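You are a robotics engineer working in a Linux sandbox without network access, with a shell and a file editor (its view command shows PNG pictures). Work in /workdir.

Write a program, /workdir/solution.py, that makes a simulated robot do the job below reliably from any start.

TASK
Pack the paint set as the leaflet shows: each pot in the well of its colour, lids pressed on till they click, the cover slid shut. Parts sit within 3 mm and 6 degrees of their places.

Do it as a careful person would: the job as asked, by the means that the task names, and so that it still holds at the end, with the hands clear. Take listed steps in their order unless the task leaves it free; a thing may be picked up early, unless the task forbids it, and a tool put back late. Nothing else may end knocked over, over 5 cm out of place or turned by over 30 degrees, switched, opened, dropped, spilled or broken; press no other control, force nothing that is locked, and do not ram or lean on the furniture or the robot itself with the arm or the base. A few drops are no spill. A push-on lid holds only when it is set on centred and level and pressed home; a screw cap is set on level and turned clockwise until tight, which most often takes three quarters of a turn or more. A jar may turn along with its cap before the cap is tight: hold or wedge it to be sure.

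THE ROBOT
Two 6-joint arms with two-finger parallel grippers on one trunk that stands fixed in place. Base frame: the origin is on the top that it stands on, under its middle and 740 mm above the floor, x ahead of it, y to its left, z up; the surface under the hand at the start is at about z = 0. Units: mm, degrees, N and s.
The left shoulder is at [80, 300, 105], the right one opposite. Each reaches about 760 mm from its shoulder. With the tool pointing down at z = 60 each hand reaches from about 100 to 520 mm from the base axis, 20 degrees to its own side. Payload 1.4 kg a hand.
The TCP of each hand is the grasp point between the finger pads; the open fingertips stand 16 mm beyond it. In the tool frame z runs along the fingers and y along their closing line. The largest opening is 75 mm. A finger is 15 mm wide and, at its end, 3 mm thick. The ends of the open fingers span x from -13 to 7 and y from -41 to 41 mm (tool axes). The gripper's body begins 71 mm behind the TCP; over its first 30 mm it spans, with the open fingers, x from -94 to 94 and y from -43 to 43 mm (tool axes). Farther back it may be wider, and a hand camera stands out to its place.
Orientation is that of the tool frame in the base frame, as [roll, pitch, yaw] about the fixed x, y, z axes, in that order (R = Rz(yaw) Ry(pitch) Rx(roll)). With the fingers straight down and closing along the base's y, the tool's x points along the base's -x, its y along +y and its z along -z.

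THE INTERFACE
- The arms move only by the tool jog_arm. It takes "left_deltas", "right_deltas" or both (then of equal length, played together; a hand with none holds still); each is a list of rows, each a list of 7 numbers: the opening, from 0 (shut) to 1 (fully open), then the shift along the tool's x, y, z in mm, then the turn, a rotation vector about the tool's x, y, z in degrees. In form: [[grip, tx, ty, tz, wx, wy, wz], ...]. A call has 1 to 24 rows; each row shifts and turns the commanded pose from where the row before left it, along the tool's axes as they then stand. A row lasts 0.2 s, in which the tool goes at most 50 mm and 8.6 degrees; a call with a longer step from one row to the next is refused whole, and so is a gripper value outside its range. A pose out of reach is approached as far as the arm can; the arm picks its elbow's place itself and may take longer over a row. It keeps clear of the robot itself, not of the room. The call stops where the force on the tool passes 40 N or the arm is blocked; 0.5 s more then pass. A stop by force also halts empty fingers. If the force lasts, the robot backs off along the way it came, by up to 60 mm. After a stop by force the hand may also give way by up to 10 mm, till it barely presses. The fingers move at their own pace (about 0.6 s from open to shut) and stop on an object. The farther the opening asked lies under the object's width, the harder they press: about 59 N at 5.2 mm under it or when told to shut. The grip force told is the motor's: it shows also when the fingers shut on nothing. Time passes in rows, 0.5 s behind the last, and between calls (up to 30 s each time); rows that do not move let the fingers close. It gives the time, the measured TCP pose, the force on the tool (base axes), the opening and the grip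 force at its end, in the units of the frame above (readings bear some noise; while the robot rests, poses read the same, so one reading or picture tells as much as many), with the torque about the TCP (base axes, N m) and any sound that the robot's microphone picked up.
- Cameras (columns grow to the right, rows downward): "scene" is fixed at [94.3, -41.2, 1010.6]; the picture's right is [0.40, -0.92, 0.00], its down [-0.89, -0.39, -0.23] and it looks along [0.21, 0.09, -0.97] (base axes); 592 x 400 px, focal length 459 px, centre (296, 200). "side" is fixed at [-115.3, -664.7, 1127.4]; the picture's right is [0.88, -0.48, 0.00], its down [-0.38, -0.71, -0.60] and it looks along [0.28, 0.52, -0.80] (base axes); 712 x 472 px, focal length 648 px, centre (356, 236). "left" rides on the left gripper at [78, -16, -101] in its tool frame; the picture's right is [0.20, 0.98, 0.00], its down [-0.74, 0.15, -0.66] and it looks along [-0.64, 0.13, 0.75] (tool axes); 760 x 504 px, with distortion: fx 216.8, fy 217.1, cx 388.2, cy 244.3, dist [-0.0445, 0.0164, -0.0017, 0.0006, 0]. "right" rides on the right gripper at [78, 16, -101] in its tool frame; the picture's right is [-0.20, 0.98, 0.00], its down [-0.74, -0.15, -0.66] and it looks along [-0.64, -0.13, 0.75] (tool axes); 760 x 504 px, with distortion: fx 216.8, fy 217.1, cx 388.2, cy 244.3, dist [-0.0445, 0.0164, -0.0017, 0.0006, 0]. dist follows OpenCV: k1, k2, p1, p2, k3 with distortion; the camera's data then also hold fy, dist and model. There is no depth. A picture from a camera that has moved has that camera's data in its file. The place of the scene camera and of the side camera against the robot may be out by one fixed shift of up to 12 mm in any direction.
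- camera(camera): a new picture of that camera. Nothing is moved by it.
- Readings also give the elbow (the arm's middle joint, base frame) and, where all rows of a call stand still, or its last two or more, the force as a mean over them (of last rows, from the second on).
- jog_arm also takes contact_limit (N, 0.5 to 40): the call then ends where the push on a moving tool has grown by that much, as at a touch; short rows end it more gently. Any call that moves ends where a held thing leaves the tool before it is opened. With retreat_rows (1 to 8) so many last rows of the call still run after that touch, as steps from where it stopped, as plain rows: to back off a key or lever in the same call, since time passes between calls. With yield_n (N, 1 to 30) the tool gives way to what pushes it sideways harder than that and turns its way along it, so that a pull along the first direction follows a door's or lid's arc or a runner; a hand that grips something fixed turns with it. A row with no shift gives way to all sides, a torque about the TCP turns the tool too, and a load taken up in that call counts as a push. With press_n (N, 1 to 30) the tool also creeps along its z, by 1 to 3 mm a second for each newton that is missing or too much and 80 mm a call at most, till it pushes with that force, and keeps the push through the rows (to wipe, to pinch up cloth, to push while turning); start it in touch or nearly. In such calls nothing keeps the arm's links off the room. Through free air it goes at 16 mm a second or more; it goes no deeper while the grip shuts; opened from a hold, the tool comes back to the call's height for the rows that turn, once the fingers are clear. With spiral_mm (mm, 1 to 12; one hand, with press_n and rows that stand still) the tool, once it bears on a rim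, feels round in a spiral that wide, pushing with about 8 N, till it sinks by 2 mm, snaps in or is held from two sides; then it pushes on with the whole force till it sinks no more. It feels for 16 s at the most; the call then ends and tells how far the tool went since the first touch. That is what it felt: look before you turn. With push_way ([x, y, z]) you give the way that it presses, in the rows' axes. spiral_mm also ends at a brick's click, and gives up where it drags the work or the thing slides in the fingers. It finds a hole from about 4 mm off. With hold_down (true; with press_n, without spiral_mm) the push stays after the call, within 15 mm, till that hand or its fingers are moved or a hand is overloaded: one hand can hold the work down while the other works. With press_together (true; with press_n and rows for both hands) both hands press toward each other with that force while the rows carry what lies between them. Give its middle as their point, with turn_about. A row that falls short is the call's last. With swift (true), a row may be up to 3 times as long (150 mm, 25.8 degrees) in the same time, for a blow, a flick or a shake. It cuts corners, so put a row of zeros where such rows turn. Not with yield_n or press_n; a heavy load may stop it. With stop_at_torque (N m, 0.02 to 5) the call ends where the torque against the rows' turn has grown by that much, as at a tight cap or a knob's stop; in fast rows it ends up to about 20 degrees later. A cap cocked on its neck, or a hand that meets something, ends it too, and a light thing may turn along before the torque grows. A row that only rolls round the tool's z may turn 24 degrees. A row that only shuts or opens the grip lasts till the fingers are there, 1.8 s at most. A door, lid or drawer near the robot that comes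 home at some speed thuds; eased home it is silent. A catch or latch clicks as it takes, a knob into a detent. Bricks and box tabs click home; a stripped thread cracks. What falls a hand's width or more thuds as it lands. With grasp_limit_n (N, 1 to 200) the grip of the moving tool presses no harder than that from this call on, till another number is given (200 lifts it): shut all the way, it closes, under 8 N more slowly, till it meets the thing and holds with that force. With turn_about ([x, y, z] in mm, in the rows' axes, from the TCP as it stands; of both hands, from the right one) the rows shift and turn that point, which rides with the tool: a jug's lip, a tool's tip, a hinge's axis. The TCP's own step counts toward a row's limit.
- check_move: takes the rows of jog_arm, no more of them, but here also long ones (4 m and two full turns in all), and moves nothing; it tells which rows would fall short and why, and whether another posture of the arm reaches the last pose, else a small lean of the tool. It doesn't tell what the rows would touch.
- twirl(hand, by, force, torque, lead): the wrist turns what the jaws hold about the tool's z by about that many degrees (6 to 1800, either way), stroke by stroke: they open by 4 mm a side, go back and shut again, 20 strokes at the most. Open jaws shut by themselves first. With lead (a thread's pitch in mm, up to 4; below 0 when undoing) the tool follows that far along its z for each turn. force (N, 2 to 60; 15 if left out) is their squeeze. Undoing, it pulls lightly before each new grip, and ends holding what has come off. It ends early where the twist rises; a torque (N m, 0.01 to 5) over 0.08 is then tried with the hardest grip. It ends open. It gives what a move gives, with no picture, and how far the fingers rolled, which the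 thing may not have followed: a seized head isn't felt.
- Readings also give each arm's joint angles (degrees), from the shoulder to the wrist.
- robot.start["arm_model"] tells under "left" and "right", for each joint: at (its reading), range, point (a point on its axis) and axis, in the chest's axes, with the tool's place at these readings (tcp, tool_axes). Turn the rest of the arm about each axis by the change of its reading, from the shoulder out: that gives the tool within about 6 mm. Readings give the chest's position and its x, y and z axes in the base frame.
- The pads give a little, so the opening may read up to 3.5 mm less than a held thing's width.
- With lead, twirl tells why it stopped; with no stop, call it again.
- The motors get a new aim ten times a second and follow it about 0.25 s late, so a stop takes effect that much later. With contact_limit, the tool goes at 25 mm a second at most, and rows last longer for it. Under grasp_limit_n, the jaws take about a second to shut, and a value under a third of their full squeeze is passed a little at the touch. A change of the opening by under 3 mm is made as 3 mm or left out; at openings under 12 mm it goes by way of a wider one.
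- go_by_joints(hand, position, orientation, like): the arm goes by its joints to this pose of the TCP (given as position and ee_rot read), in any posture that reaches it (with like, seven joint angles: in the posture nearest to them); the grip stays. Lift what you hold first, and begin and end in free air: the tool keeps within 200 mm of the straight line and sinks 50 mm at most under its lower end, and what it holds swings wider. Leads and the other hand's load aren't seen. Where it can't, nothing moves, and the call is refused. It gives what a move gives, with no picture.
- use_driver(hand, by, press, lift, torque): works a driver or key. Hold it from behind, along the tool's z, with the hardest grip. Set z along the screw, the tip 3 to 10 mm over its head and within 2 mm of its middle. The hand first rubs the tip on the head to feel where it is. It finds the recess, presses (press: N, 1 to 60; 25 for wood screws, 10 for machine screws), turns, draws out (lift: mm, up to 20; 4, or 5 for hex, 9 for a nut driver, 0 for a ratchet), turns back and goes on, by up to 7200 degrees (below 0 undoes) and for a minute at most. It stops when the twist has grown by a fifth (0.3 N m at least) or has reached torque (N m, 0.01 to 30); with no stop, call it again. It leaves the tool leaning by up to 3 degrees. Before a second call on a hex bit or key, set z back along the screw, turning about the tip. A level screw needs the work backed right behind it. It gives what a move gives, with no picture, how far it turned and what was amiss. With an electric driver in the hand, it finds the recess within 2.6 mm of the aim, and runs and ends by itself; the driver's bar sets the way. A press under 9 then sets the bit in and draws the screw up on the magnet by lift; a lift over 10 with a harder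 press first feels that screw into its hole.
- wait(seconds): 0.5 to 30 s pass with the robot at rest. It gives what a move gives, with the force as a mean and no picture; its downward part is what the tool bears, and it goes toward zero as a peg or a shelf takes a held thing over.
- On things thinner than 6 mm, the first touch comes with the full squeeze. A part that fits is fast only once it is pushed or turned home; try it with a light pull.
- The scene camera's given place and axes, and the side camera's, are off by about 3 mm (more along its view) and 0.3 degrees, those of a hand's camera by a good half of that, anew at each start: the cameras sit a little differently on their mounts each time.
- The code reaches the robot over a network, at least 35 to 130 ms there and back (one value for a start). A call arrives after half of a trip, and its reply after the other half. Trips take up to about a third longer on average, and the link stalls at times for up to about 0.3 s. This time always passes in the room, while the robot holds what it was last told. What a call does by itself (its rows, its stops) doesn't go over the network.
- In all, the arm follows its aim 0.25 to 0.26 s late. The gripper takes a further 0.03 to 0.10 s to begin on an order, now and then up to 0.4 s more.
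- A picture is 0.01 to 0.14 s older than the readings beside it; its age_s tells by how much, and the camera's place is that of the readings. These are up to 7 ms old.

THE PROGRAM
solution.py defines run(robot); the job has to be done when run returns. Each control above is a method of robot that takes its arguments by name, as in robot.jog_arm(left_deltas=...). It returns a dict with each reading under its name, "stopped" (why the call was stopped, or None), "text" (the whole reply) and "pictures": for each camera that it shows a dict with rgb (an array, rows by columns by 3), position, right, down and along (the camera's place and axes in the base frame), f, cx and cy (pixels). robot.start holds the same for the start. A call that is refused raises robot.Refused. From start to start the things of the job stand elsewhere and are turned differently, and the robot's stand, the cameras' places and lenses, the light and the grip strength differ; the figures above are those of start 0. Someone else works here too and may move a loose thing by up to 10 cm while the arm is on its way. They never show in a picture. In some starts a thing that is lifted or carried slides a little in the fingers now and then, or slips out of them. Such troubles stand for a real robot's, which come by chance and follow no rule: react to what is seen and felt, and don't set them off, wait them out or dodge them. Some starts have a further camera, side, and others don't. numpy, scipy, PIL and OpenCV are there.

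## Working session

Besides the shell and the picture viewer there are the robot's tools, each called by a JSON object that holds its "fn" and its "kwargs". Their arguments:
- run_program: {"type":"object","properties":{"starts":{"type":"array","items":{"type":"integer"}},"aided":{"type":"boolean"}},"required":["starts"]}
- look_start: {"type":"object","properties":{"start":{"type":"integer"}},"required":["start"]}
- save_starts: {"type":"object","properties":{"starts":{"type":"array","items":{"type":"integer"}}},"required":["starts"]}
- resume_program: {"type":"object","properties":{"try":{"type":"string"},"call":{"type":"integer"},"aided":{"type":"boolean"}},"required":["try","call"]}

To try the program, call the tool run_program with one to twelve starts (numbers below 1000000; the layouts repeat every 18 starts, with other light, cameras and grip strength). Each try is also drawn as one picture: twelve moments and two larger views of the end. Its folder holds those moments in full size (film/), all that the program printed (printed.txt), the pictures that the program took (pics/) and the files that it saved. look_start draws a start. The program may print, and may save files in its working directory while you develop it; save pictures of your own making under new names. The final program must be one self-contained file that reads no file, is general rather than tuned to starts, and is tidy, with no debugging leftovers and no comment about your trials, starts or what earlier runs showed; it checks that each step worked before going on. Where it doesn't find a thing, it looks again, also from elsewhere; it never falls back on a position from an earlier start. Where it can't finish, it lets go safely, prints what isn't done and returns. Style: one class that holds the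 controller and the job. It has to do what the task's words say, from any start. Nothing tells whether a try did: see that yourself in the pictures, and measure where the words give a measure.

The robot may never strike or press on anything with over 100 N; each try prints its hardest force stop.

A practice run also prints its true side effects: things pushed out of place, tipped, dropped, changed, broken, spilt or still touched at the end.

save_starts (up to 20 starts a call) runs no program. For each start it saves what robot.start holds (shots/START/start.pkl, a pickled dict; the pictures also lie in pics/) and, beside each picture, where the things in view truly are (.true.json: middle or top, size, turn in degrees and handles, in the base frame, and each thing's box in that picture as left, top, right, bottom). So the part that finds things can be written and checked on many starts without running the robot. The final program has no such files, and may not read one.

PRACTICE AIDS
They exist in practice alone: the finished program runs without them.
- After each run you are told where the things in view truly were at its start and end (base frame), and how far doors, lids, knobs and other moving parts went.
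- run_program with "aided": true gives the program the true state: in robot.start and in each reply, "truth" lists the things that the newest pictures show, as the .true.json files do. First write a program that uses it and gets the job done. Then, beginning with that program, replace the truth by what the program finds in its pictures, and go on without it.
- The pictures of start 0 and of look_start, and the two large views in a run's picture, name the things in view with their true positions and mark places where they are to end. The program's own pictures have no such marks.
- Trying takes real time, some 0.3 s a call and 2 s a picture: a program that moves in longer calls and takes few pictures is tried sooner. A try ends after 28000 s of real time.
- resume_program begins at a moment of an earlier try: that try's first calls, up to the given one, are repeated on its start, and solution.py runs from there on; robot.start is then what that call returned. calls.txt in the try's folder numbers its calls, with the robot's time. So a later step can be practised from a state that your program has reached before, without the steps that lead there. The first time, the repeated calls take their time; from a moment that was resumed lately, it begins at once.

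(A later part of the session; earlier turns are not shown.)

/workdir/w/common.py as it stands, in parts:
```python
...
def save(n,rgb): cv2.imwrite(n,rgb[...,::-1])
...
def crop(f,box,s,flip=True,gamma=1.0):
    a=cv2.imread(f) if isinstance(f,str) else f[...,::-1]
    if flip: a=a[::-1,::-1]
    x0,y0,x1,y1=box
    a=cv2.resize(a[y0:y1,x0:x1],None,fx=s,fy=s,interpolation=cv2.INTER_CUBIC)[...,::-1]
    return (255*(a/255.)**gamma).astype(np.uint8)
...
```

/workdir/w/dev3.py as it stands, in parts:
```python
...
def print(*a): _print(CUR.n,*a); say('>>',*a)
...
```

```bash
cd /workdir; cat src/p2_shapes.py; cat src/p1_geom.py
```

```text
# ---------------------------------------------------------------- shapes

TABLE, WHITE, DARK, WOOD, BROWN, ORANGE, RED, YELLOW, GREEN, BLUE, PURPLE, OTHER, UNSEEN, AROUND = range(14)
PAINTS = {"red": RED, "yellow": YELLOW, "green": GREEN, "blue": BLUE}
FLOOR, WELL_FLOOR, LEDGE, SHELF, RIM = 10.0, 4.0, 29.0, 44.0, 53.0
WELL_X, WELL_Y = (-64.5, -21.5, 21.5, 64.5), 20.0
SLOT_X, SLOT_Y = (-43.0, 0.0, 43.0), -16.0
BRUSH_Y = -37.0


def solid(corners, colour=DARK):
    """Convex body; a face is a row of outward normal and offset."""
    corners = np.asarray(corners, float)
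    return Record(corners=corners, faces=np.unique(ConvexHull(corners).equations.round(6), axis=0), colour=colour)


def box(xs, ys, zs, colour=WOOD):
    return solid(grid(xs, ys, zs), colour)


def circle(radius, z, count=14):
    return apply(turn(2, np.arange(count) * 360 / count), [[radius, 0, z]])[:, 0]


def drum(radius, low, high, colour, top_radius=None):
    return solid(np.vstack([circle(radius, low), circle(top_radius or radius, high)]), colour)


def moved(pose, solids):
    back = inv(pose)
    return [Record(corners=apply(pose, s.corners), faces=s.faces @ back, colour=s.colour) for s in solids]


def line(*corners, step=4.0):
    """Edge samples along a polyline: rows of a point, the stretch it stands for, and a radius (0 for a sharp edge)."""
    rows = []
    for a, b in zip(np.array(corners[:-1], float), np.array(corners[1:], float)):
        length = np.linalg.norm(b - a)
        count = max(2, round(length / step))
        rows += [[*(a + (b - a) * (k + 0.5) / count), *(b - a) / count, 0.0] for k in range(count)]
    return np.array(rows)


def ring(radius, z, count=36):
    points = circle(radius, z, count)
    return np.column_stack([points, np.cross([0, 0, 2 * np.pi / count], points), np.zeros(count)])


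def flanks(radius, low, high, step=2.5):
    """Samples of the two outlines of a cylinder about z, which depend on where it is seen from."""
    rows = line((0, 0, low), (0, 0, high), step=step)
    return np.vstack([rows + np.eye(7)[6] * side * radius for side in (-1, 1)])


def moved_edges(pose, edges):
    return np.column_stack([apply(pose, edges[:, :3]), edges[:, 3:6] @ pose[:3, :3].T, edges[:, 6]])


def shape_of(solids, edges, colour, period):
    """A model: period is the turn in degrees after which it looks the same, 0 for a round thing."""
    corners = np.vstack([s.corners for s in solids])
    return Record(solids=solids, edges=np.vstack(edges), colour=colour, period=period,
                  low=corners.min(0), high=corners.max(0))


def case_shape():
    """The case: x points to its open end and y to the side of the wells."""
    solids = [box((-88, 88), (-58, 58), (0, FLOOR)), box((-95, -88), (-65, 65), (0, RIM)),
              box((88, 95), (-62, 62), (0, SHELF))]
    edges = [line((66, -65, RIM), (-95, -65, RIM), (-95, 65, RIM), (66, 65, RIM), (66, 57.8, RIM), (-87.8, 57.8, RIM),
                  (-87.8, -57.8, RIM), (66, -57.8, RIM), (66, -65, RIM)),
             line((66, -57.8, SHELF), (87.85, -57.8, SHELF), (87.85, 57.8, SHELF), (66, 57.8, SHELF)),
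             line((95, -60, SHELF), (95, 60, SHELF)),
             line((-95, -65, 0), (95, -65, 0), (95, 65, 0), (-95, 65, 0), (-95, -65, 0), step=8)]
    for s in (-1, 1):
        solids += [box((-95, 66), (s * 58, s * 65), (0, RIM)), box((66, 95), (s * 58, s * 62), (0, SHELF)),
                   box((66, 95), (s * 62, s * 65), (0, 49)), box((-88, 88), (s * 55, s * 58), (0, LEDGE)),
                   box((s * 85, s * 88), (-58, 58), (0, LEDGE))]
        edges += [line((68, s * y, 49.1), (95, s * y, 49.1)) for y in (62.1, 65)]
        edges += [line((s * 95, y, 2), (s * 95, y, SHELF), step=7) for y in (-65, 65)]
        for z in (FLOOR, LEDGE):
            edges += [line((x - 17, s * 54.9, z), (x + 17, s * 54.9, z), step=6) for x in WELL_X]
            edges += [line((s * 84.9, a, z), (s * 84.9, b, z), step=6) for a, b in ((-50, -20), (-12, 50))]
        for side in (-2.3, 2.3):
            edges += [line((x + side, s * 54.9, 12), (x + side, s * 54.9, 27)) for x in SLOT_X]
            edges += [line((s * 84.9, SLOT_Y + side, 12), (s * 84.9, SLOT_Y + side, 27))]
    for x, colour in zip(WELL_X, PAINTS.values()):
        solids += moved(at(x, WELL_Y), [drum(15, FLOOR - 1, FLOOR + 0.1, colour)])
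        edges += [moved_edges(at(x, WELL_Y), ring(15.7, FLOOR, 24))]
    return shape_of(solids, edges, WOOD, 360)


def divider_shape(half, notches, colour):
    """A strip along x; a notch in its top is given by its middle and its half width."""
    stops = [-half] + [x + s * wide for x, wide in notches for s in (-1, 1)] + [half]
    solids = [box(span, (-2, 2), (0, 11 if k % 2 else 22), colour) for k, span in enumerate(zip(stops, stops[1:]))]
    edges = [line((s * half, y, 2), (s * half, y, 22), step=2) for s in (-1, 1) for y in (-2.1, 2.1)]
    for a, b in zip(stops[::2], stops[1::2]):
        edges += [line((a, y, 22), (b, y, 22), step=3) for y in (-2.15, 2.15)]
        edges += [line((x, -1.5, 22), (x, 1.5, 22), step=0.7) for x in (a, b)]
    return shape_of(solids, edges, colour, 180 if len(notches) > 1 else 360)


def rack_shape():
    """The plate that holds the dividers; its origin lies under the long one."""
    outline = line((-97, -116, 10), (97, -116, 10), (97, 12, 10), (-97, 12, 10), (-97, -116, 10), step=5)
    return shape_of([box((-97, 97), (-116, 12), (0, 10), BROWN)], [outline], BROWN, 360)


def pot_shape(colour):
    solids = [drum(14.8, 0, 24.2, colour), drum(13.9, 24.2, 30.6, WHITE), drum(12.3, 30.6, 31.4, colour)]
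    edges = [ring(14.6, 0.5), ring(13.85, 24.25), ring(12.25, 31.4), flanks(14.7, 3, 22, 3.5)]
    return shape_of(solids, edges, colour, 0)


def lid_shape():
    return shape_of([drum(16, 0, 10, WHITE)], [ring(16.05, 0), ring(16.05, 10, 48), flanks(16, 1, 9)], WHITE, 0)


def brush_shape():
    """The brush lies along x with its bristles ahead."""
    lying = at(z=6) @ turn(1, 90)
    solids = [drum(5.8, -75, 28.5, PURPLE), drum(5.6, 28.5, 50.5, OTHER), drum(5.8, 50.5, 76, WOOD, 2.5)]
    edges = [flanks(5.9, -69, 49, 3), ring(5.9, 28.5, 20), ring(5.8, 50.5, 20), ring(3.8, -75.5, 16), ring(1.8, 75.5, 8)]
    return shape_of(moved(lying, solids), [moved_edges(lying, e) for e in edges], PURPLE, 360)


def cover_shape():
    solids = [box((-93, 93), (-61, 61), (0, 3.8)), box((-6.2, 6.2), (-20, 20), (3.8, 19))]
    canopy = [(-50 + 31 * np.cos(a), 11 + 24 * np.sin(a), z) for a in np.linspace(0, np.pi, 7) for z in (3, 3.9)]
    solids += [solid(apply(at(yaw=yaw), canopy), RED) for yaw in (0, 180)]
    edges = [line(*[(x * a, y * b, z) for a, b in ((1, 1), (-1, 1), (-1, -1), (1, -1), (1, 1))], step=3)
             for x, y, z in ((93, 61, 3.8), (93, 61, 0), (6.4, 20.1, 19))]
    return shape_of(solids, edges, WOOD, 180)


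def leaflet_shape():
    """The leaflet leans back from its foot, which runs along y."""
    corners = [(0, -212, 0), (0, 212, 0), (140, 212, 264), (140, -212, 264)]
    board = solid(corners + [(x + 3, y, z) for x, y, z in corners], WHITE)
    prop = solid(np.array(corners + [(200, -212, 0), (200, 212, 0)]) * (1, 0.9, 1), OTHER)
    return shape_of([board, *moved(at(2), [prop])], [line(*corners, corners[0], step=6)], WHITE, 360)


def bench_solids():
    """What stands round the rack, in its frame: the brush rest, the side table, and the other kit with its leaflet."""
    return [box((-124, -96), (-301, -203), (0, 4), OTHER), box((-124, -96), (-301, -290), (0, 21), OTHER),
            box((-124, -96), (-214, -203), (0, 21), OTHER), box((-500, 500), (-1400, -772), (0, 150), OTHER),
            box((-125, 110), (125, 460), (0, 36), OTHER), box((-125, 110), (450, 900), (0, 125), OTHER),
            *moved(at(190, 310), leaflet_shape().solids)]


def stand_solids(bases):
    """The camera pole and the feet of the arms."""
    solids = [drum(48, 0, 70, OTHER), solid(np.vstack([circle(27, 60), circle(27, 600) - (180, 0, 0)]), OTHER)]
    for base in bases:
        solids += moved(at(*base), [box((-37, 37), (-101, 101), (0, 4), OTHER), drum(42, 0, 110, OTHER)])
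    return solids


def arm_solids(frames):
    """Ample hulls of an arm's upper arm, forearm and hand."""
    shoulder, elbow, end, _, tool = frames
    knob = grid((-48, 48), (-48, 48), (-48, 48))
    hand = np.vstack([grid((-95, 105), (-60, 60), (-60, -140)), grid((-15, 10), (-45, 45), [16])])
    return [solid(np.vstack([apply(a, knob), apply(b, points)]), OTHER)
            for a, b, points in ((shoulder, elbow, knob), (elbow, end, knob), (end, tool, hand))]


def finger_shape(width):
    """The two fingers in the tool frame at an opening."""
    solids, edges = [], []
    for s in (-1, 1):
        y = s * width / 2
        solids += [solid([(x, y + s * thick, z) for z, xs, most in ((16, (-7, 7), 2.5), (-57, (-56, 7), 22))
                          for x in xs for thick in (0, most)])]
        edges += [line((8, y + s * 1.2, 12), (6.4, y + s * 9.8, -22), step=2),
                  line((-9.5, y, 12), (-31.5, y, -22), step=2)]
    return shape_of(solids, edges, DARK, 360)


def hand_balls(links, width):
    """Centres in the tool frame and radii of balls that fill the fingers, palm, camera and wrist, at openings."""
    balls = [(x, s * thick / 2, z, thick / 2, s / 2)
             for z, back, thick in ((15, -6, 2.5), (8, -11, 3.5), (0, -17, 5), (-10, -23, 7), (-22, -30, 10), (-38, -38, 17))
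             for x in np.linspace(back, 7 - thick / 2, 3) for s in (-1, 1)]
    balls += [(x, y, -80, 24, 0) for x in (-70, -40, -10) for y in (-38, 0, 38)]
    camera = ((45, 0, -115, 24), (82, 16, -115, 27), (100, 2, -96, 13), (98, 32, -96, 13))
    balls += [(x, -np.sign(links.base[1]) * y, z, radius, 0) for x, y, z, radius in camera]
    balls = np.array(balls + [(-44, 0, z, 46, 0) for z in (-125, -165, -205, -245)])
    return balls[:, :3] + np.multiply.outer(width, np.outer(balls[:, 4], (0, 1, 0))), balls[:, 3]


def block_of(shape, pose):
    """A block a little larger than a shape at a pose."""
    return moved(pose, [box(*zip(shape.low - 3, shape.high + (3, 3, 0)))])[0]


def footprint(shape):
    """Points that fill a shape's outline just above the table."""
    return grid(*[np.linspace(a, b, int((b - a) / 35) + 2) for a, b in zip(shape.low[:2], shape.high[:2])], [3])


def joined(shape, parts):
    """A shape together with other shapes at poses in its frame."""
    solids = shape.solids + [s for other, pose in parts for s in moved(pose, other.solids)]
    edges = [shape.edges] + [moved_edges(pose, other.edges) for other, pose in parts]
    return shape_of(solids, edges, shape.colour, shape.period)


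def entry_depths(eye, rays, solids, shrink=0.0):
    """For each solid and ray, how many ray lengths from the eye the ray enters it; infinity where it misses."""
    depths = np.full((len(solids) + 1, len(rays)), np.inf)
    for row, body in zip(depths, solids):
        rate = rays @ body.faces[:, :3].T + 1e-12
        crossing = -(body.faces @ [*eye, 1] + shrink) / rate
        enter, leave = np.where(rate < 0, crossing, 0).max(1), np.where(rate > 0, crossing, np.inf).min(1)
        row[enter < leave] = enter[enter < leave]
    return depths


def hidden(eye, points, solids):
    return entry_depths(eye, points - eye, solids, 0.3).min(0) < 1


def clearance(points, solids, within=40.0):
    """Distance of points from the nearest solid, negative inside; capped at within."""
    flat = points.reshape(-1, 3)
    least = np.full(len(flat), within)
    for body in solids:
        near = np.flatnonzero(((flat > body.corners.min(0) - within) & (flat < body.corners.max(0) + within)).all(1))
        least[near] = np.minimum(least[near], (flat[near] @ body.faces[:, :3].T + body.faces[:, 3]).max(1))
    return least.reshape(points.shape[:-1])


# ---------------------------------------------------------------- rigid motions

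def turn(axis, degrees):
    """Rotation about axis 0, 1 or 2 as a 4 x 4 pose; an array of angles gives an array of poses."""
    angle = np.radians(degrees)
    i, j = (axis + 1) % 3, (axis + 2) % 3
    pose = np.tile(np.eye(4), np.shape(angle) + (1, 1))
    pose[..., i, i] = pose[..., j, j] = np.cos(angle)
    pose[..., j, i] = np.sin(angle)
    pose[..., i, j] = -np.sin(angle)
    return pose


def at(x=0.0, y=0.0, z=0.0, yaw=0.0):
    """Level pose, or poses, at a place."""
    x, y, z, yaw = np.broadcast_arrays(x, y, z, yaw)
    pose = turn(2, yaw)
    pose[..., :3, 3] = np.stack([x, y, z], -1)
    return pose


def motion(six):
    """Pose, or poses, from a shift in mm and a rotation vector in degrees."""
    six = np.asarray(six, float)
    pose = at(six[..., 0], six[..., 1], six[..., 2])
    pose[..., :3, :3] = Rotation.from_rotvec(six[..., 3:], degrees=True).as_matrix()
    return pose


def six_of(pose):
    return np.concatenate([pose[..., :3, 3], Rotation.from_matrix(pose[..., :3, :3]).as_rotvec(degrees=True)], -1)


def inv(pose):
    return np.linalg.inv(pose)


def apply(pose, points):
    return np.asarray(points, float) @ np.swapaxes(pose[..., :3, :3], -1, -2) + pose[..., None, :3, 3]


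def raised(pose, height):
    return at(z=height) @ pose


def spread_of(*sigmas):
    """Covariance of a pose from its uncertainty along and about three axes."""
    return np.diag(np.square(np.array(sigmas, float)))


def spread_at(pose, spread):
    """The same uncertainty, told for a frame that is fixed at pose in the first one."""
    rates = six_of(inv(pose) @ motion(np.eye(6) * 0.01) @ pose).T / 0.01
    return rates @ spread @ rates.T


def yaw_of(pose):
    return np.degrees(np.arctan2(pose[..., 1, 0], pose[..., 0, 0]))


def tilt_of(pose):
    return np.degrees(np.arccos(np.clip(pose[..., 2, 2], -1, 1)))


def levelled(pose, z=0.0):
    return at(pose[0, 3], pose[1, 3], z, yaw_of(pose))


def gap(a, b):
    """Horizontal distance between poses."""
    return np.linalg.norm(a[..., :2, 3] - b[..., :2, 3], axis=-1)


def wrap(degrees):
    return (degrees + 180) % 360 - 180


def grid(*axes):
    return np.stack([g.ravel() for g in np.meshgrid(*axes, indexing="ij")], -1).astype(float)


# ---------------------------------------------------------------- arm kinematics

DOWN = np.diag([-1.0, 1.0, -1.0, 1.0])


def hold_at(x, y, z, heading, lean):
    """Tool pose that has its pads on a point; the camera looks along heading and the fingers lean that way."""
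    return at(x, y, z, heading) @ DOWN @ turn(1, -np.asarray(lean, float)) @ at(z=-10)


def read_pose(reply, name):
    pose = at(*reply[name + "_position"])
    pose[:3, :3] = Rotation.from_euler("xyz", reply[name + "_ee_rot"], degrees=True).as_matrix()
    return pose


def arm_links(start, name):
    """Link lengths and joint ranges of an arm: a swivel, three hinges, a wrist swing and a roll."""
    model, chest, used = start["arm_model"][name], np.array(start["chest position"]), [0, 1, 3, 4, 5, 6]
    points, axes = np.array(model["point"])[used] + chest, np.array(model["axis"])[used]
    tool = at(*(model["tcp"] + chest))
    tool[:3, :3] = Rotation.from_matrix(np.transpose(model["tool_axes"])).as_matrix()
    wrist = points[5] + axes[5] * ((points[4] - points[5]) @ axes[5])
    links = Record(base=points[0, :2], shoulder=(np.linalg.norm(points[1, :2] - points[0, :2]), points[1, 2]),
                   upper=np.linalg.norm(points[2] - points[1]), fore=np.linalg.norm(points[3] - points[2]),
                   drop=np.linalg.norm(wrist - points[3]), crank=apply(inv(tool), [wrist])[0])
    angles = joint_angles(links, tool)
    sense = np.sign([axes[0, 2], *axes[1:4, 1], axes[4, 0], axes[5, 2]])
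    travel = np.array(model["range"])[used] - np.array(model["at"])[used, None]
    links.limits = np.sort(angles[:, None] + sense[:, None] * travel, axis=1)
    return links


def joint_frames(links, angles):
    """Poses of the shoulder, elbow, forearm's end, wrist and tool."""
    a = np.moveaxis(np.asarray(angles, float), -1, 0)
    shoulder = at(*links.base, 0, a[0]) @ at(links.shoulder[0], 0, links.shoulder[1]) @ turn(1, a[1])
    elbow = shoulder @ at(links.upper) @ turn(1, a[2])
    end = elbow @ at(links.fore) @ turn(1, a[3])
    wrist = end @ at(z=-links.drop) @ turn(0, a[4])
    return shoulder, elbow, end, wrist, wrist @ turn(2, a[5]) @ DOWN @ at(*-links.crank)


def tool_pose(links, angles):
    return joint_frames(links, angles)[-1]


def joint_angles(links, pose):
    """Elbow-up joint angles in degrees for tool poses; NaN beyond the arm's length."""
    wrist = pose[..., :3, :3] @ links.crank + pose[..., :3, 3]
    dx, dy = wrist[..., 0] - links.base[0], wrist[..., 1] - links.base[1]
    swivel = np.arctan2(dy, dx)
    m = turn(2, -np.degrees(swivel)) @ pose @ DOWN
    pitch = np.arctan2(m[..., 0, 2], m[..., 2, 2])
    swing = np.arcsin(np.clip(-m[..., 1, 2], -1, 1))
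    roll = np.arctan2(m[..., 1, 0], m[..., 1, 1])
    out = np.hypot(dx, dy) + links.drop * np.sin(pitch) - links.shoulder[0]
    up = wrist[..., 2] + links.drop * np.cos(pitch) - links.shoulder[1]
    cosine = (out ** 2 + up ** 2 - links.upper ** 2 - links.fore ** 2) / (2 * links.upper * links.fore)
    elbow = np.where(np.abs(cosine) < 1, np.arccos(np.clip(cosine, -1, 1)), np.nan)
    lift = -np.arctan2(up, out) - np.arctan2(links.fore * np.sin(elbow), links.upper + links.fore * np.cos(elbow))
    return np.degrees(np.stack([swivel, lift, elbow, pitch - lift - elbow, swing, roll], -1))


def room(links, angles):
    """Degrees left to the nearest joint limit, with a stretched elbow counted as one; negative when out of reach."""
    left = np.minimum(angles - links.limits[:, 0], links.limits[:, 1] - angles).min(-1)
    return np.nan_to_num(np.minimum(left, 0.6 * (angles[..., 2] - 12)), nan=-99)


def body_gap(links, angles):
    """Roughly how far the hand stays from where the robot stops short of its own upper arm, base plate, pole and other arm."""
    shoulder, _, end, _, tool = joint_frames(links, angles)
    balls = np.array([(80, 20, -139, 20), (46, 13, -94, 17), (-9, 28, -13, 16), (-9, -28, -13, 16),
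                      (-22, 43, -80, 28), (-22, -43, -80, 28), (-75, 0, -127, 62), (-46, 0, -247, 46)])
    centres = apply(tool, balls[:, :3] * (1, -np.sign(links.base[1]), 1))
    beside = apply(inv(shoulder), centres)
    x, y, z = np.moveaxis(centres, -1, 0)
    gaps = [np.linalg.norm(beside - np.clip(beside, 0, (links.upper, 0, 0)), axis=-1) - 50,
            np.max([np.abs(x - links.base[0]) - 40, np.abs(y - links.base[1]) - 100, z - 38], 0),
            np.hypot(x - 37 + 0.35 * z, y) - 29, np.maximum(np.hypot(x, y) - 51, z - 31),
            np.hypot(x - links.base[0], y + links.base[1]) - 75]
    return np.minimum((np.min(gaps, 0) - balls[:, 3]).min(-1), gap(end, at(*links.base * (1, -1))) - 140)


def bearing(links, pose):
    """Direction in degrees from an arm's base to a pose."""
    return np.degrees(np.arctan2(pose[..., 1, 3] - links.base[1], pose[..., 0, 3] - links.base[0]))


def arc(links, start, goal, share, height, dip):
    """Tool poses on a way round the arm's base that rises by height and draws in by dip; a level load stays level."""
    ends = np.array([start, goal])
    swivel = bearing(links, ends)
    heading = np.degrees(np.arctan2(-ends[:, 0, 1], ends[:, 1, 1]))
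    rest = inv(at(*ends[:, :3, 3].T, heading)) @ ends
    values = np.column_stack([swivel, np.linalg.norm(ends[:, :2, 3] - links.base, axis=1), ends[:, 2, 3],
                              wrap(heading - swivel)])
    swivel, radius, z, heading = (values[0] + np.outer(share, values[1] - values[0])).T
    bulge = np.minimum(1, 1.6 * np.sin(np.pi * share))
    radius = radius - bulge * np.clip(radius - 190, 0, dip)
    poses = at(*links.base, 0, swivel) @ at(radius, 0, z + bulge * height, heading)
    return poses @ rest[0] @ motion(np.outer(share, six_of(inv(rest[0]) @ rest[1])))


def sag(angles):
    """Degrees by which the links bend under their weight, unseen by the motors."""
    lift, fore, pitch = np.moveaxis(np.radians(np.cumsum(angles[..., 1:4], -1)), -1, 0)
    zero = np.zeros_like(lift)
    return np.stack([zero, np.cos(lift) + 0.25 * np.cos(fore) - 0.3 * np.sin(pitch),
                     0.25 * np.cos(fore) - 0.3 * np.sin(pitch), -0.7 * np.sin(pitch), zero, zero], -1)
```

```bash
cd /workdir; awk '/== cover/{f=1} f' runs/034_start107/dev.txt | cut -c1-230 | head -60; cat runs/034_start107/printed.txt | tail -50 | cut -c1-200
```

```text
394 == cover right lean 18 hold 0 val 0.91 from [ 246 -728    0   21] goal None case [ 332 -374    1 -165]
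396   spot cover OK 298 0.94 [ 4.6 -9.3 -0.5 -0.3 -0.3 -0.3] z -0.5
398   spot cover OK 278 0.93 [ 0.  -0.3 -0.3  0.  -0.2  0. ] z -0.7
402   load 248 0.95 [0.  0.2 0.8 0.  0.1 0.1] k0 [0. 1. 1.] w 13.3
404   watch [168.5  -0.5  22.6  -0.2   0.5  -0.7] case 643 0.82 1.8 | load 248 0.94 [-0.1  0.1  0.8 -0.1  0.   0.1] k0 [0. 1. 1.] w 13.3 trim [ 0.1 -0.7  0.4]
406   watch [168.4  -4.4  13.   -5.6   0.6   0.3] case 727 0.82 1.7 | load 248 0.97 [-0.1  0.1  0.8 -0.1  0.   0. ] k0 [0. 1. 1.] w 13.3 trim [ 0.4 -0.6  0.7]
407   push [168.1  -0.4   6.   -0.9  -0.9  -0.4] F [-1.3, 0.3, 8.1]
408   watch [168.8  -1.2   6.6  -2.2  -2.2  -1.1] case 656 0.78 1.5 | load 250 0.96 [ 0.7 -0.3  0.9 -1.3 -1.5 -0.3] k0 [ 0. 16. 16.] w 13.3 trim [ 0.4 -0.6  0.7]
410   watch [168.3  -1.6  16.9   3.9   1.1  -0.6] case 625 0.82 1.0 | load 249 0.95 [ 0.7 -0.3  0.9 -1.3 -1.5 -0.3] k0 [ 0. 17. 17.] w 13.3 trim [ 1.3 -2.2 -0.6]
411   push [167.1  -1.9   5.3  -0.4  -0.6  -0.2] F [-3.3, 2.0, 6.4]
412   watch [168.3  -2.6   7.7  -4.2  -0.2   0.3] case 663 0.8 1.6 | load 253 0.74 [ 1.  -1.8  1.9 -5.5 -1.3  0.2] SLIDk2 [ 0. 57. 60.] w 13.3 trim [ 1.3 -2.2 -0.6]
414   spot case OK 679 0.81 [-0.1  0.3  3.3  0.2  0.3 -0.1] z 1.8
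414   watch [167.8  -2.6  10.4  -5.1   0.5  -0.1] case 679 0.81 0.6 | load 251 0.96 [ 0.6 -1.5  0.9 -5.7 -1.6 -0.3] SLIDk1 [ 99. 101. 101.] w 13.3 trim [ 1.4 -1.9 -0.4]
415   push [168.4   0.4   5.2  -0.8  -1.   -0.6] F [-1.0, 1.2, 8.9]
416   watch [169.2  -0.5   6.8  -2.   -2.   -0.5] case 619 0.81 0.4 | load 252 0.95 [ 1.3 -1.8  0.9 -6.9 -2.8 -0. ] SLIDk2 [ 99. 114. 114.] w 13.6 trim [ 1.4 -1.9 -0.4]
418   watch [168.4  -0.8  16.3   3.9   0.8  -0.4] case 564 0.81 0.7 | load 252 0.96 [ 0.9 -1.8  0.8 -7.  -2.9 -0.2] SLIDk1 [132. 132. 132.] w 13.6 trim [ 2.4 -3.4 -1.6]
419   push [167.5   1.    5.8   0.2  -0.8  -0.2] F [-3.9, 2.4, 7.8]
420   watch [168.1  -0.2   6.6  -4.6  -0.8  -0.2] case 620 0.79 1.0 | load 250 0.95 [  1.   -3.5   0.2 -12.3  -3.2  -0.3] SLIDk2 [ 35. 146. 147.] w 13.6 trim [ 2.4 -3.4 -1.6]
422   spot case OK 615 0.76 [ 0.1  0.7  3.6  0.3  0.3 -0.3] z 1.4
422   watch [166.3  -0.8   9.7  -4.9   1.3   0.4] case 615 0.76 1.3 | load 255 0.96 [  0.3  -3.4   0.  -12.2  -2.1  -0.4] SLIDk1 [144. 144. 144.] w 13.3 trim [ 1.8 -2.5 -0.9]
423   push [164.8   3.7   6.2  -0.2  -0.1  -0.3] F [-3.1, 3.0, 6.5]
424   spot case OK 545 0.78 [ 0.1 -0.  -3.8 -0.4 -0.4  0.9] z -2.3
424   watch [165.9   0.3   8.6  -1.5  -1.   -1.3] case 545 0.78 2.2 | load 250 0.96 [  1.1  -3.9  -0.1 -13.9  -3.4  -0.4] SLIDk2 [131. 150. 150.] w 13.6 trim [ 1.8 -2.5 -0.9]
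424 >> cover: the cover does not go into its place
432 == cover right lean 6 hold 0 val 0.91 from [ 160 -502    0  135] goal None case [ 333 -374   -2 -164]
434   spot cover OK 285 0.74 [-1.7 -0.5  2.4  0.3  0.3  0.2] z 2.4
436   spot cover OK 273 0.95 [-0.5 -0.1  0.2  0.3  0.1  0.2] z 2.6
440   load 247 0.95 [-0.3 -0.3  0.8 -0.1  0.4 -0. ] k0 [0. 1. 1.] w 13.3
442   spot case OK 751 0.82 [-1.4  0.3  3.4  0.5  0.4  0.1] z 1.0
442   watch [168.4   0.3  21.   -0.3  -0.3  -0.3] case 751 0.82 1.4 | load 247 0.94 [-0.3 -0.3  0.8 -0.1  0.4 -0. ] k0 [0. 1. 1.] w 13.3 trim [ 0.1 -0.5  0.5]
444   watch [168.3  -3.6  12.8  -5.2   0.8   0.4] case 783 0.85 2.1 | load 247 0.92 [-0.2 -0.3  0.8 -0.1  0.5 -0. ] k0 [0. 1. 1.] w 13.3 trim [ 0.3 -0.2  0.9]
445   push [168.3   0.8   6.7  -0.1  -1.   -0.2] F [-0.1, -2.8, 5.7]
446   watch [169.5   0.3   7.5  -1.2  -2.2  -0.7] case 696 0.8 0.9 | load 248 0.93 [ 0.5 -0.6  1.  -1.  -0.8 -0.2] k0 [ 0.  9. 10.] w 13.3 trim [ 0.3 -0.2  0.9]
448   watch [168.7  -0.4  16.5   4.3   0.3  -0.1] case 744 0.82 1.1 | load 248 0.94 [ 0.4 -0.6  0.9 -1.  -0.9 -0.2] k0 [ 0. 11. 11.] w 13.3 trim [ 1.2 -1.5 -0.3]
449   push [168.3   0.1   5.7   0.1  -1.2   0.2] F [-4.7, 2.1, 6.4]
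450   watch [168.6  -0.6   6.3  -3.7  -1.3   0.1] case 719 0.81 0.9 | load 247 0.97 [ 0.4 -1.5  1.4 -4.8 -1.1 -0.1] SLIDk2 [ 0. 68. 69.] w 13.3 trim [ 1.2 -1.5 -0.3]
452   watch [167.2  -1.4  12.9  -4.9   0.6   0.3] case 771 0.84 0.5 | load 247 0.98 [ 0.3 -1.5  1.4 -4.8 -1.1 -0.1] SLIDk1 [77. 77. 77.] w 13.3 trim [ 0.7 -0.8 -0. ]
453   push [168.3   0.7   7.2  -0.4  -0.9  -0.6] F [0.0, -0.3, 8.1]
454   watch [168.6   0.1   7.6  -1.6  -1.4  -0.9] case 703 0.8 0.7 | load 246 0.96 [ 0.5 -1.7  1.5 -5.9 -1.8 -0.2] SLIDk1 [73. 83. 83.] w 13.3 trim [ 0.7 -0.8 -0. ]
456   watch [168.4  -0.6  16.7   4.    0.7  -0.6] case 717 0.81 0.6 | load 246 0.94 [ 0.5 -1.7  1.5 -5.9 -1.8 -0.2] SLIDk1 [69. 80. 80.] w 13.3 trim [ 1.4 -2.2 -1.1]
457   push [167.6  -0.7   6.   -0.3  -0.7  -0.1] F [-2.7, 2.7, 7.9]
458   watch [167.9  -1.5   6.4  -5.1  -0.5  -0. ] case 711 0.8 0.6 | load 249 0.98 [  0.4  -2.9   1.9 -10.8  -1.5  -0.2] SLIDk2 [ 31. 122. 123.] w 13.3 trim [ 1.4 -2.2 -1.1]
460   watch [167.8  -1.7  13.   -4.7   0.9   0.5] case 741 0.82 1.4 | load 249 0.96 [  0.3  -2.8   1.9 -10.8  -1.5  -0.2] SLIDk1 [123. 123. 123.] w 13.3 trim [ 1.1 -1.3 -0.9]
461   push [167.   -0.1   5.9  -0.9  -0.9  -0.6] F [-1.6, 0.1, 10.4]
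462   watch [167.5  -0.4   6.3  -2.1  -2.2  -0.8] case 673 0.78 1.5 | load 249 0.97 [  0.9  -3.1   1.9 -11.9  -2.9   0. ] SLIDk1 [109. 119. 118.] w 13.6 trim [ 1.1 -1.3 -0.9]
462 >> cover: the cover does not go into its place
470 == cover right lean 24 hold 0 val 0.64 from [ 162 -502    0  135] goal None case [ 333 -375    1 -164]
472   spot cover OK 297 0.96 [-2.5 -0.6  2.4  0.6  0.3 -0.1] z 2.4
474   spot cover OK 281 0.97 [ 0.5  1.3 -0.2 -0.   0.1 -0.2] z 2.2
478   load 251 0.96 [-0.3 -0.2  0.6  0.1  0.5  0.1] k0 [0. 0. 0.] w 13.3
480   watch [168.6  -1.8  22.8  -0.2  -0.1   0.6] case 551 0.82 0.9 | load 251 0.96 [-0.4 -0.3  0.7  0.   0.5  0.1] k0 [0. 0. 1.] w 13.3 trim [ 0.3 -1.8  0.8]
482   watch [169.3  -5.   11.9  -5.7   0.5   0.1] case 664 0.79 0.6 | load 251 0.96 [-0.4 -0.3  0.7  0.   0.5  0. ] k0 [0. 1. 1.] w 13.3 trim [ 0.8 -1.8  1.4]
483   push [169.9   0.9   5.7  -0.5  -1.6  -0.1] F [-3.8, 0.5, 5.4]
484   watch [170.8   0.2   6.8  -1.8  -2.8  -0.6] case 579 0.79 0.9 | load 250 0.93 [ 0.2 -0.7  0.8 -1.4 -0.9 -0.2] k0 [ 0. 18. 19.] w 13.3 trim [ 0.8 -1.8  1.4]
486   watch [170.4  -0.1  16.6   4.    0.7  -0.2] case 540 0.81 0.4 | load 250 0.94 [ 0.3 -0.7  0.8 -1.4 -0.8 -0.1] k0 [ 0. 18. 18.] w 13.3 trim [ 2.1 -2.9  0.2]
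487   push [169.5   0.6   5.1   0.2  -1.6  -0. ] F [-4.3, 1.6, 5.6]
488   watch [169.6   0.3   6.5  -3.7  -1.5   0.1] case 584 0.77 0.9 | load 248 0.96 [ 0.3 -1.7  0.8 -5.8 -0.8 -0. ] SLIDk2 [  0. 112. 113.] w 13.3 trim [ 2.1 -2.9  0.2]
490   spot case OK 576 0.78 [ 0.3  1.2  3.   0.4  0.3 -0.3] z 1.2
490   watch [166.8  -2.2  12.1  -5.1   0.5   0.4] case 576 0.78 1.6 | load 248 0.96 [ 0.2 -1.7  0.8 -5.8 -0.8 -0.1] SLIDk1 [117. 117. 117.] w 13.3 trim [ 1.7 -2.3  0.1]
491   push [166.3   2.2   6.3  -0.6  -0.5  -0.2] F [-3.7, 1.9, 7.0]
424 cover: the cover does not go into its place
462 cover: the cover does not go into its place
496 cover: the case is not where it was
541 cover: the cover does not go into its place
579 cover: the cover does not go into its place
589 Not done: cover
589 real 1406
```

View /workdir/runs/034_start107/film.png

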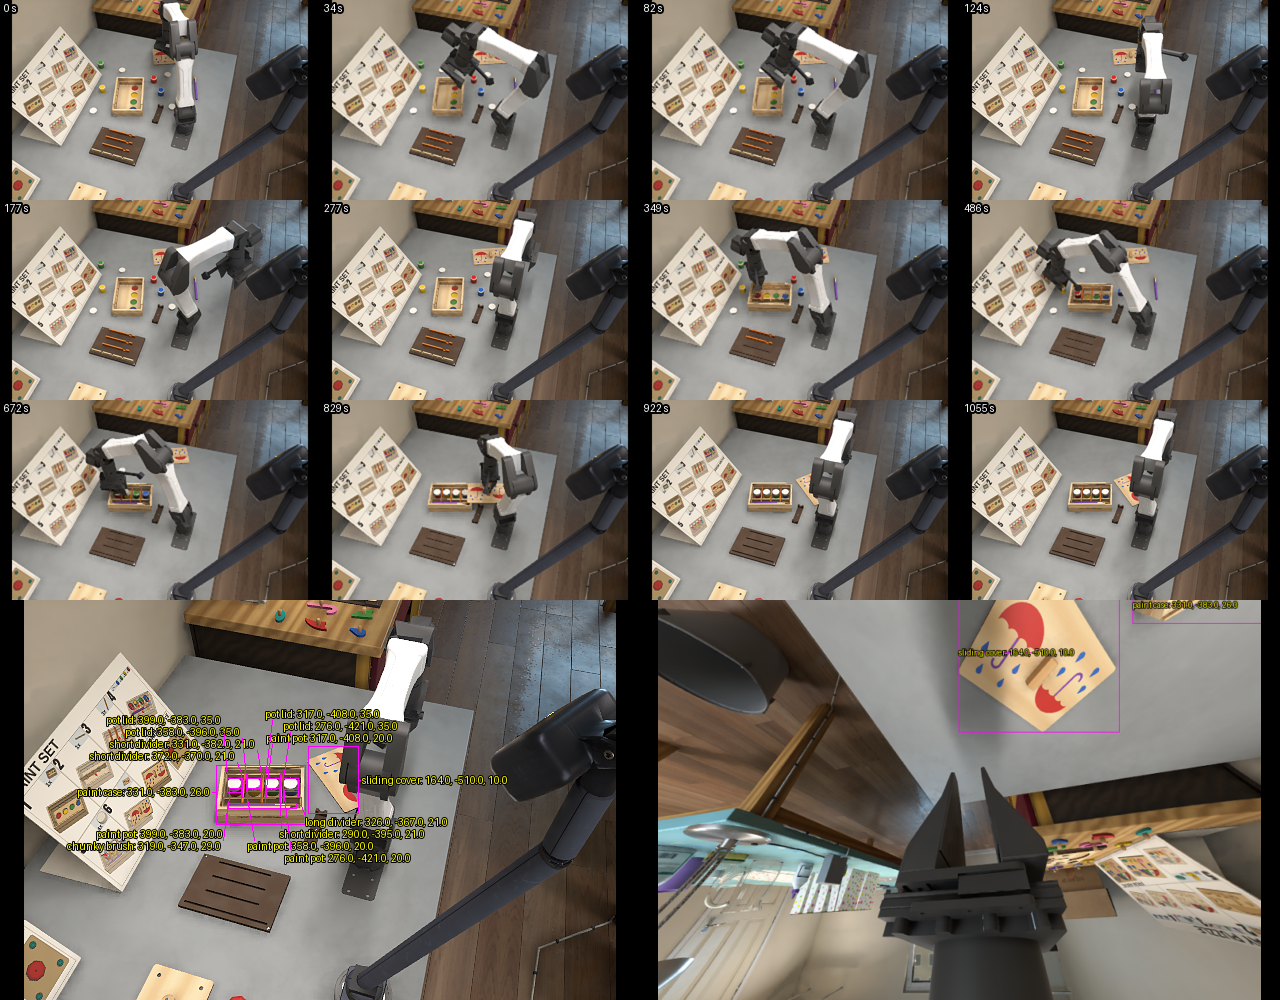

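```bash
cd /workdir/w; python show.py 034_start107 406,408,412,420 1.2 "(0,0,760,400)"; ls ../runs/034_start107/film/; grep -n "true\|lid" ../runs/*_start80/*.txt | grep -v dev.txt | head -20
```

```text
00_0s.png
01_34s.png
02_82s.png
03_124s.png
04_177s.png
05_277s.png
06_349s.png
07_486s.png
08_672s.png
09_829s.png
10_922s.png
11_1055s.png
../runs/028_start80/printed.txt:1:256 lid of the red pot: no arm can bring the lid of the red pot to its place
../runs/028_start80/printed.txt:2:369 lid of the blue pot: no arm can bring the lid of the blue pot to its place
../runs/028_start80/printed.txt:3:401 lid of the blue pot: no arm can bring the lid of the blue pot to its place
../runs/028_start80/printed.txt:4:439 lid of the blue pot: no arm can bring the lid of the blue pot to its place
../runs/028_start80/printed.txt:5:447 lid of the blue pot: no arm can bring the lid of the blue pot to its place
../runs/028_start80/printed.txt:6:485 lid of the blue pot: no arm can bring the lid of the blue pot to its place
../runs/028_start80/printed.txt:7:485 Not done: lid of the blue pot, cover
```

View /workdir/w/m.png

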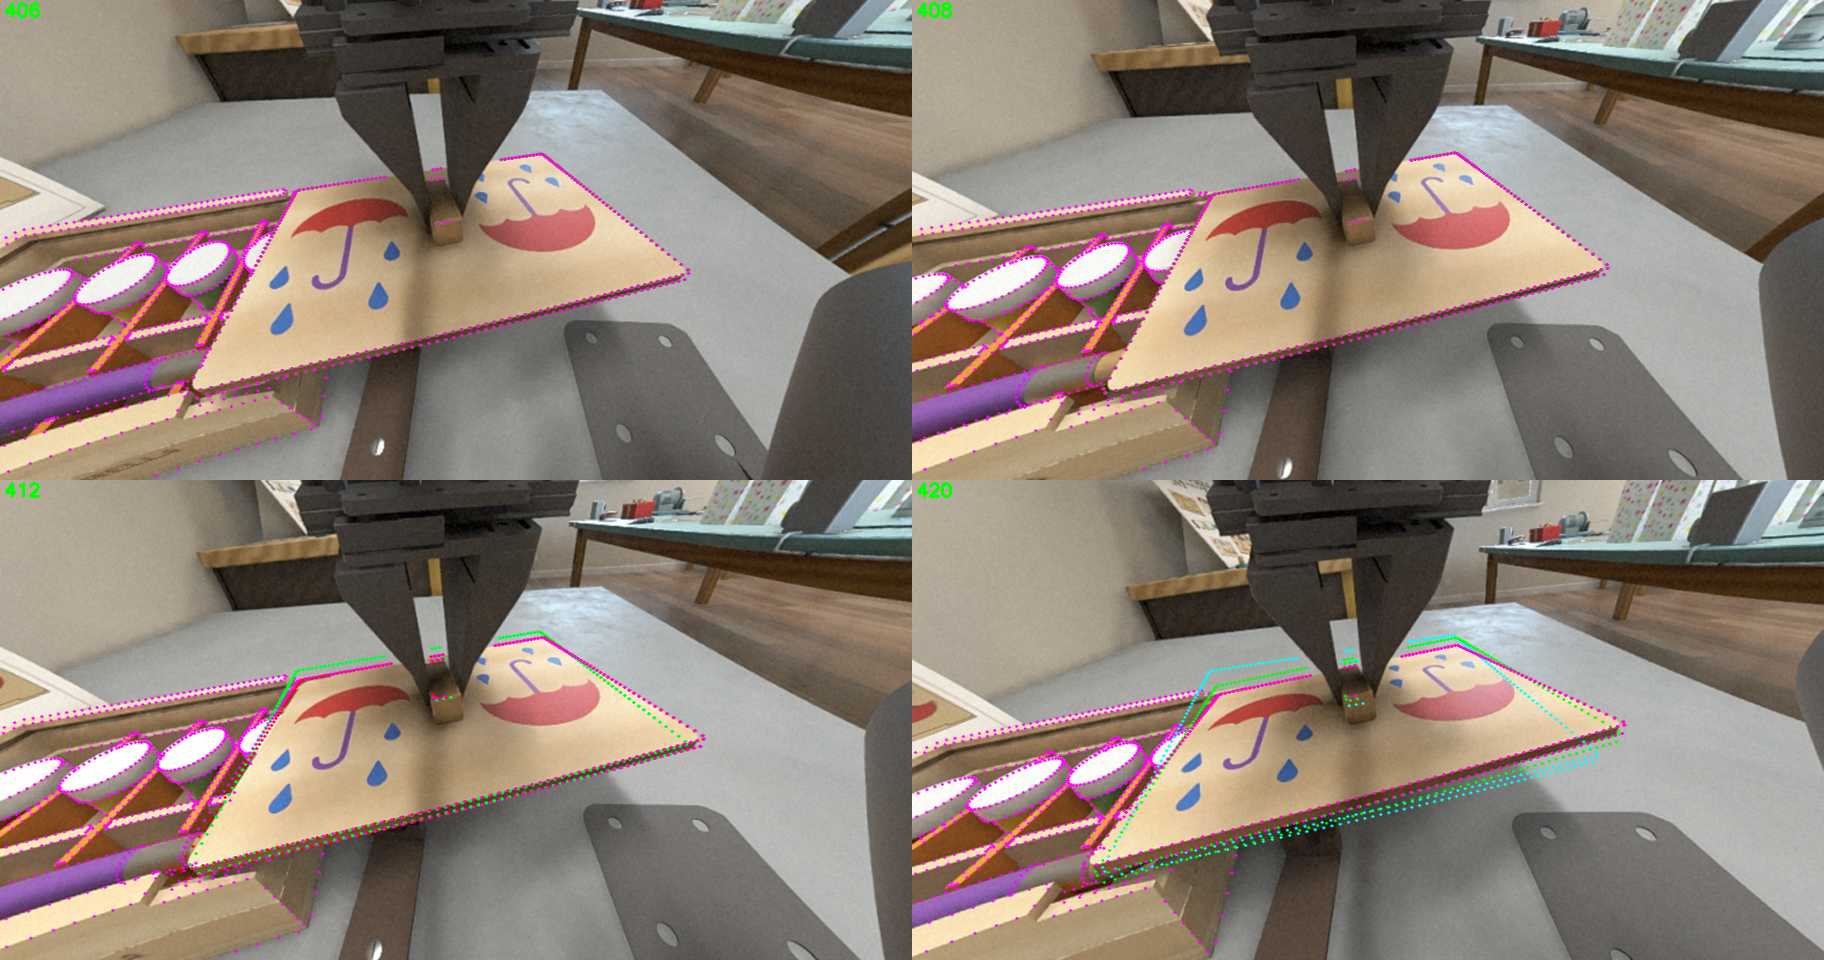

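```bash
cd /workdir; ls runs/028_start80/; grep -n "locate lid of the blue" runs/028_start80/dev.txt | tail; python - <<'P'
from PIL import Image
im=Image.open('runs/028_start80/film.png'); print(im.size); im.crop((0,600,1280,1000)).resize((1920,600)).save('w/m.png')
P
```

```text
calls.txt
dev.txt
film
film.png
log.pkl
pics
printed.txt
solution.py
248:455   locate lid of the blue pot 6 0.89 None
249:458   locate lid of the blue pot 7 0.89 None
250:460   locate lid of the blue pot 9 0.89 None
251:465   locate lid of the blue pot 10 0.89 None
252:467   locate lid of the blue pot 12 0.89 None
253:471   locate lid of the blue pot 13 0.89 None
254:473   locate lid of the blue pot 15 0.89 None
255:476   locate lid of the blue pot 16 0.89 None
256:478   locate lid of the blue pot 18 0.89 None
257:481   locate lid of the blue pot 19 0.89 [  35 -259    0    0]
(1280, 1000)
```

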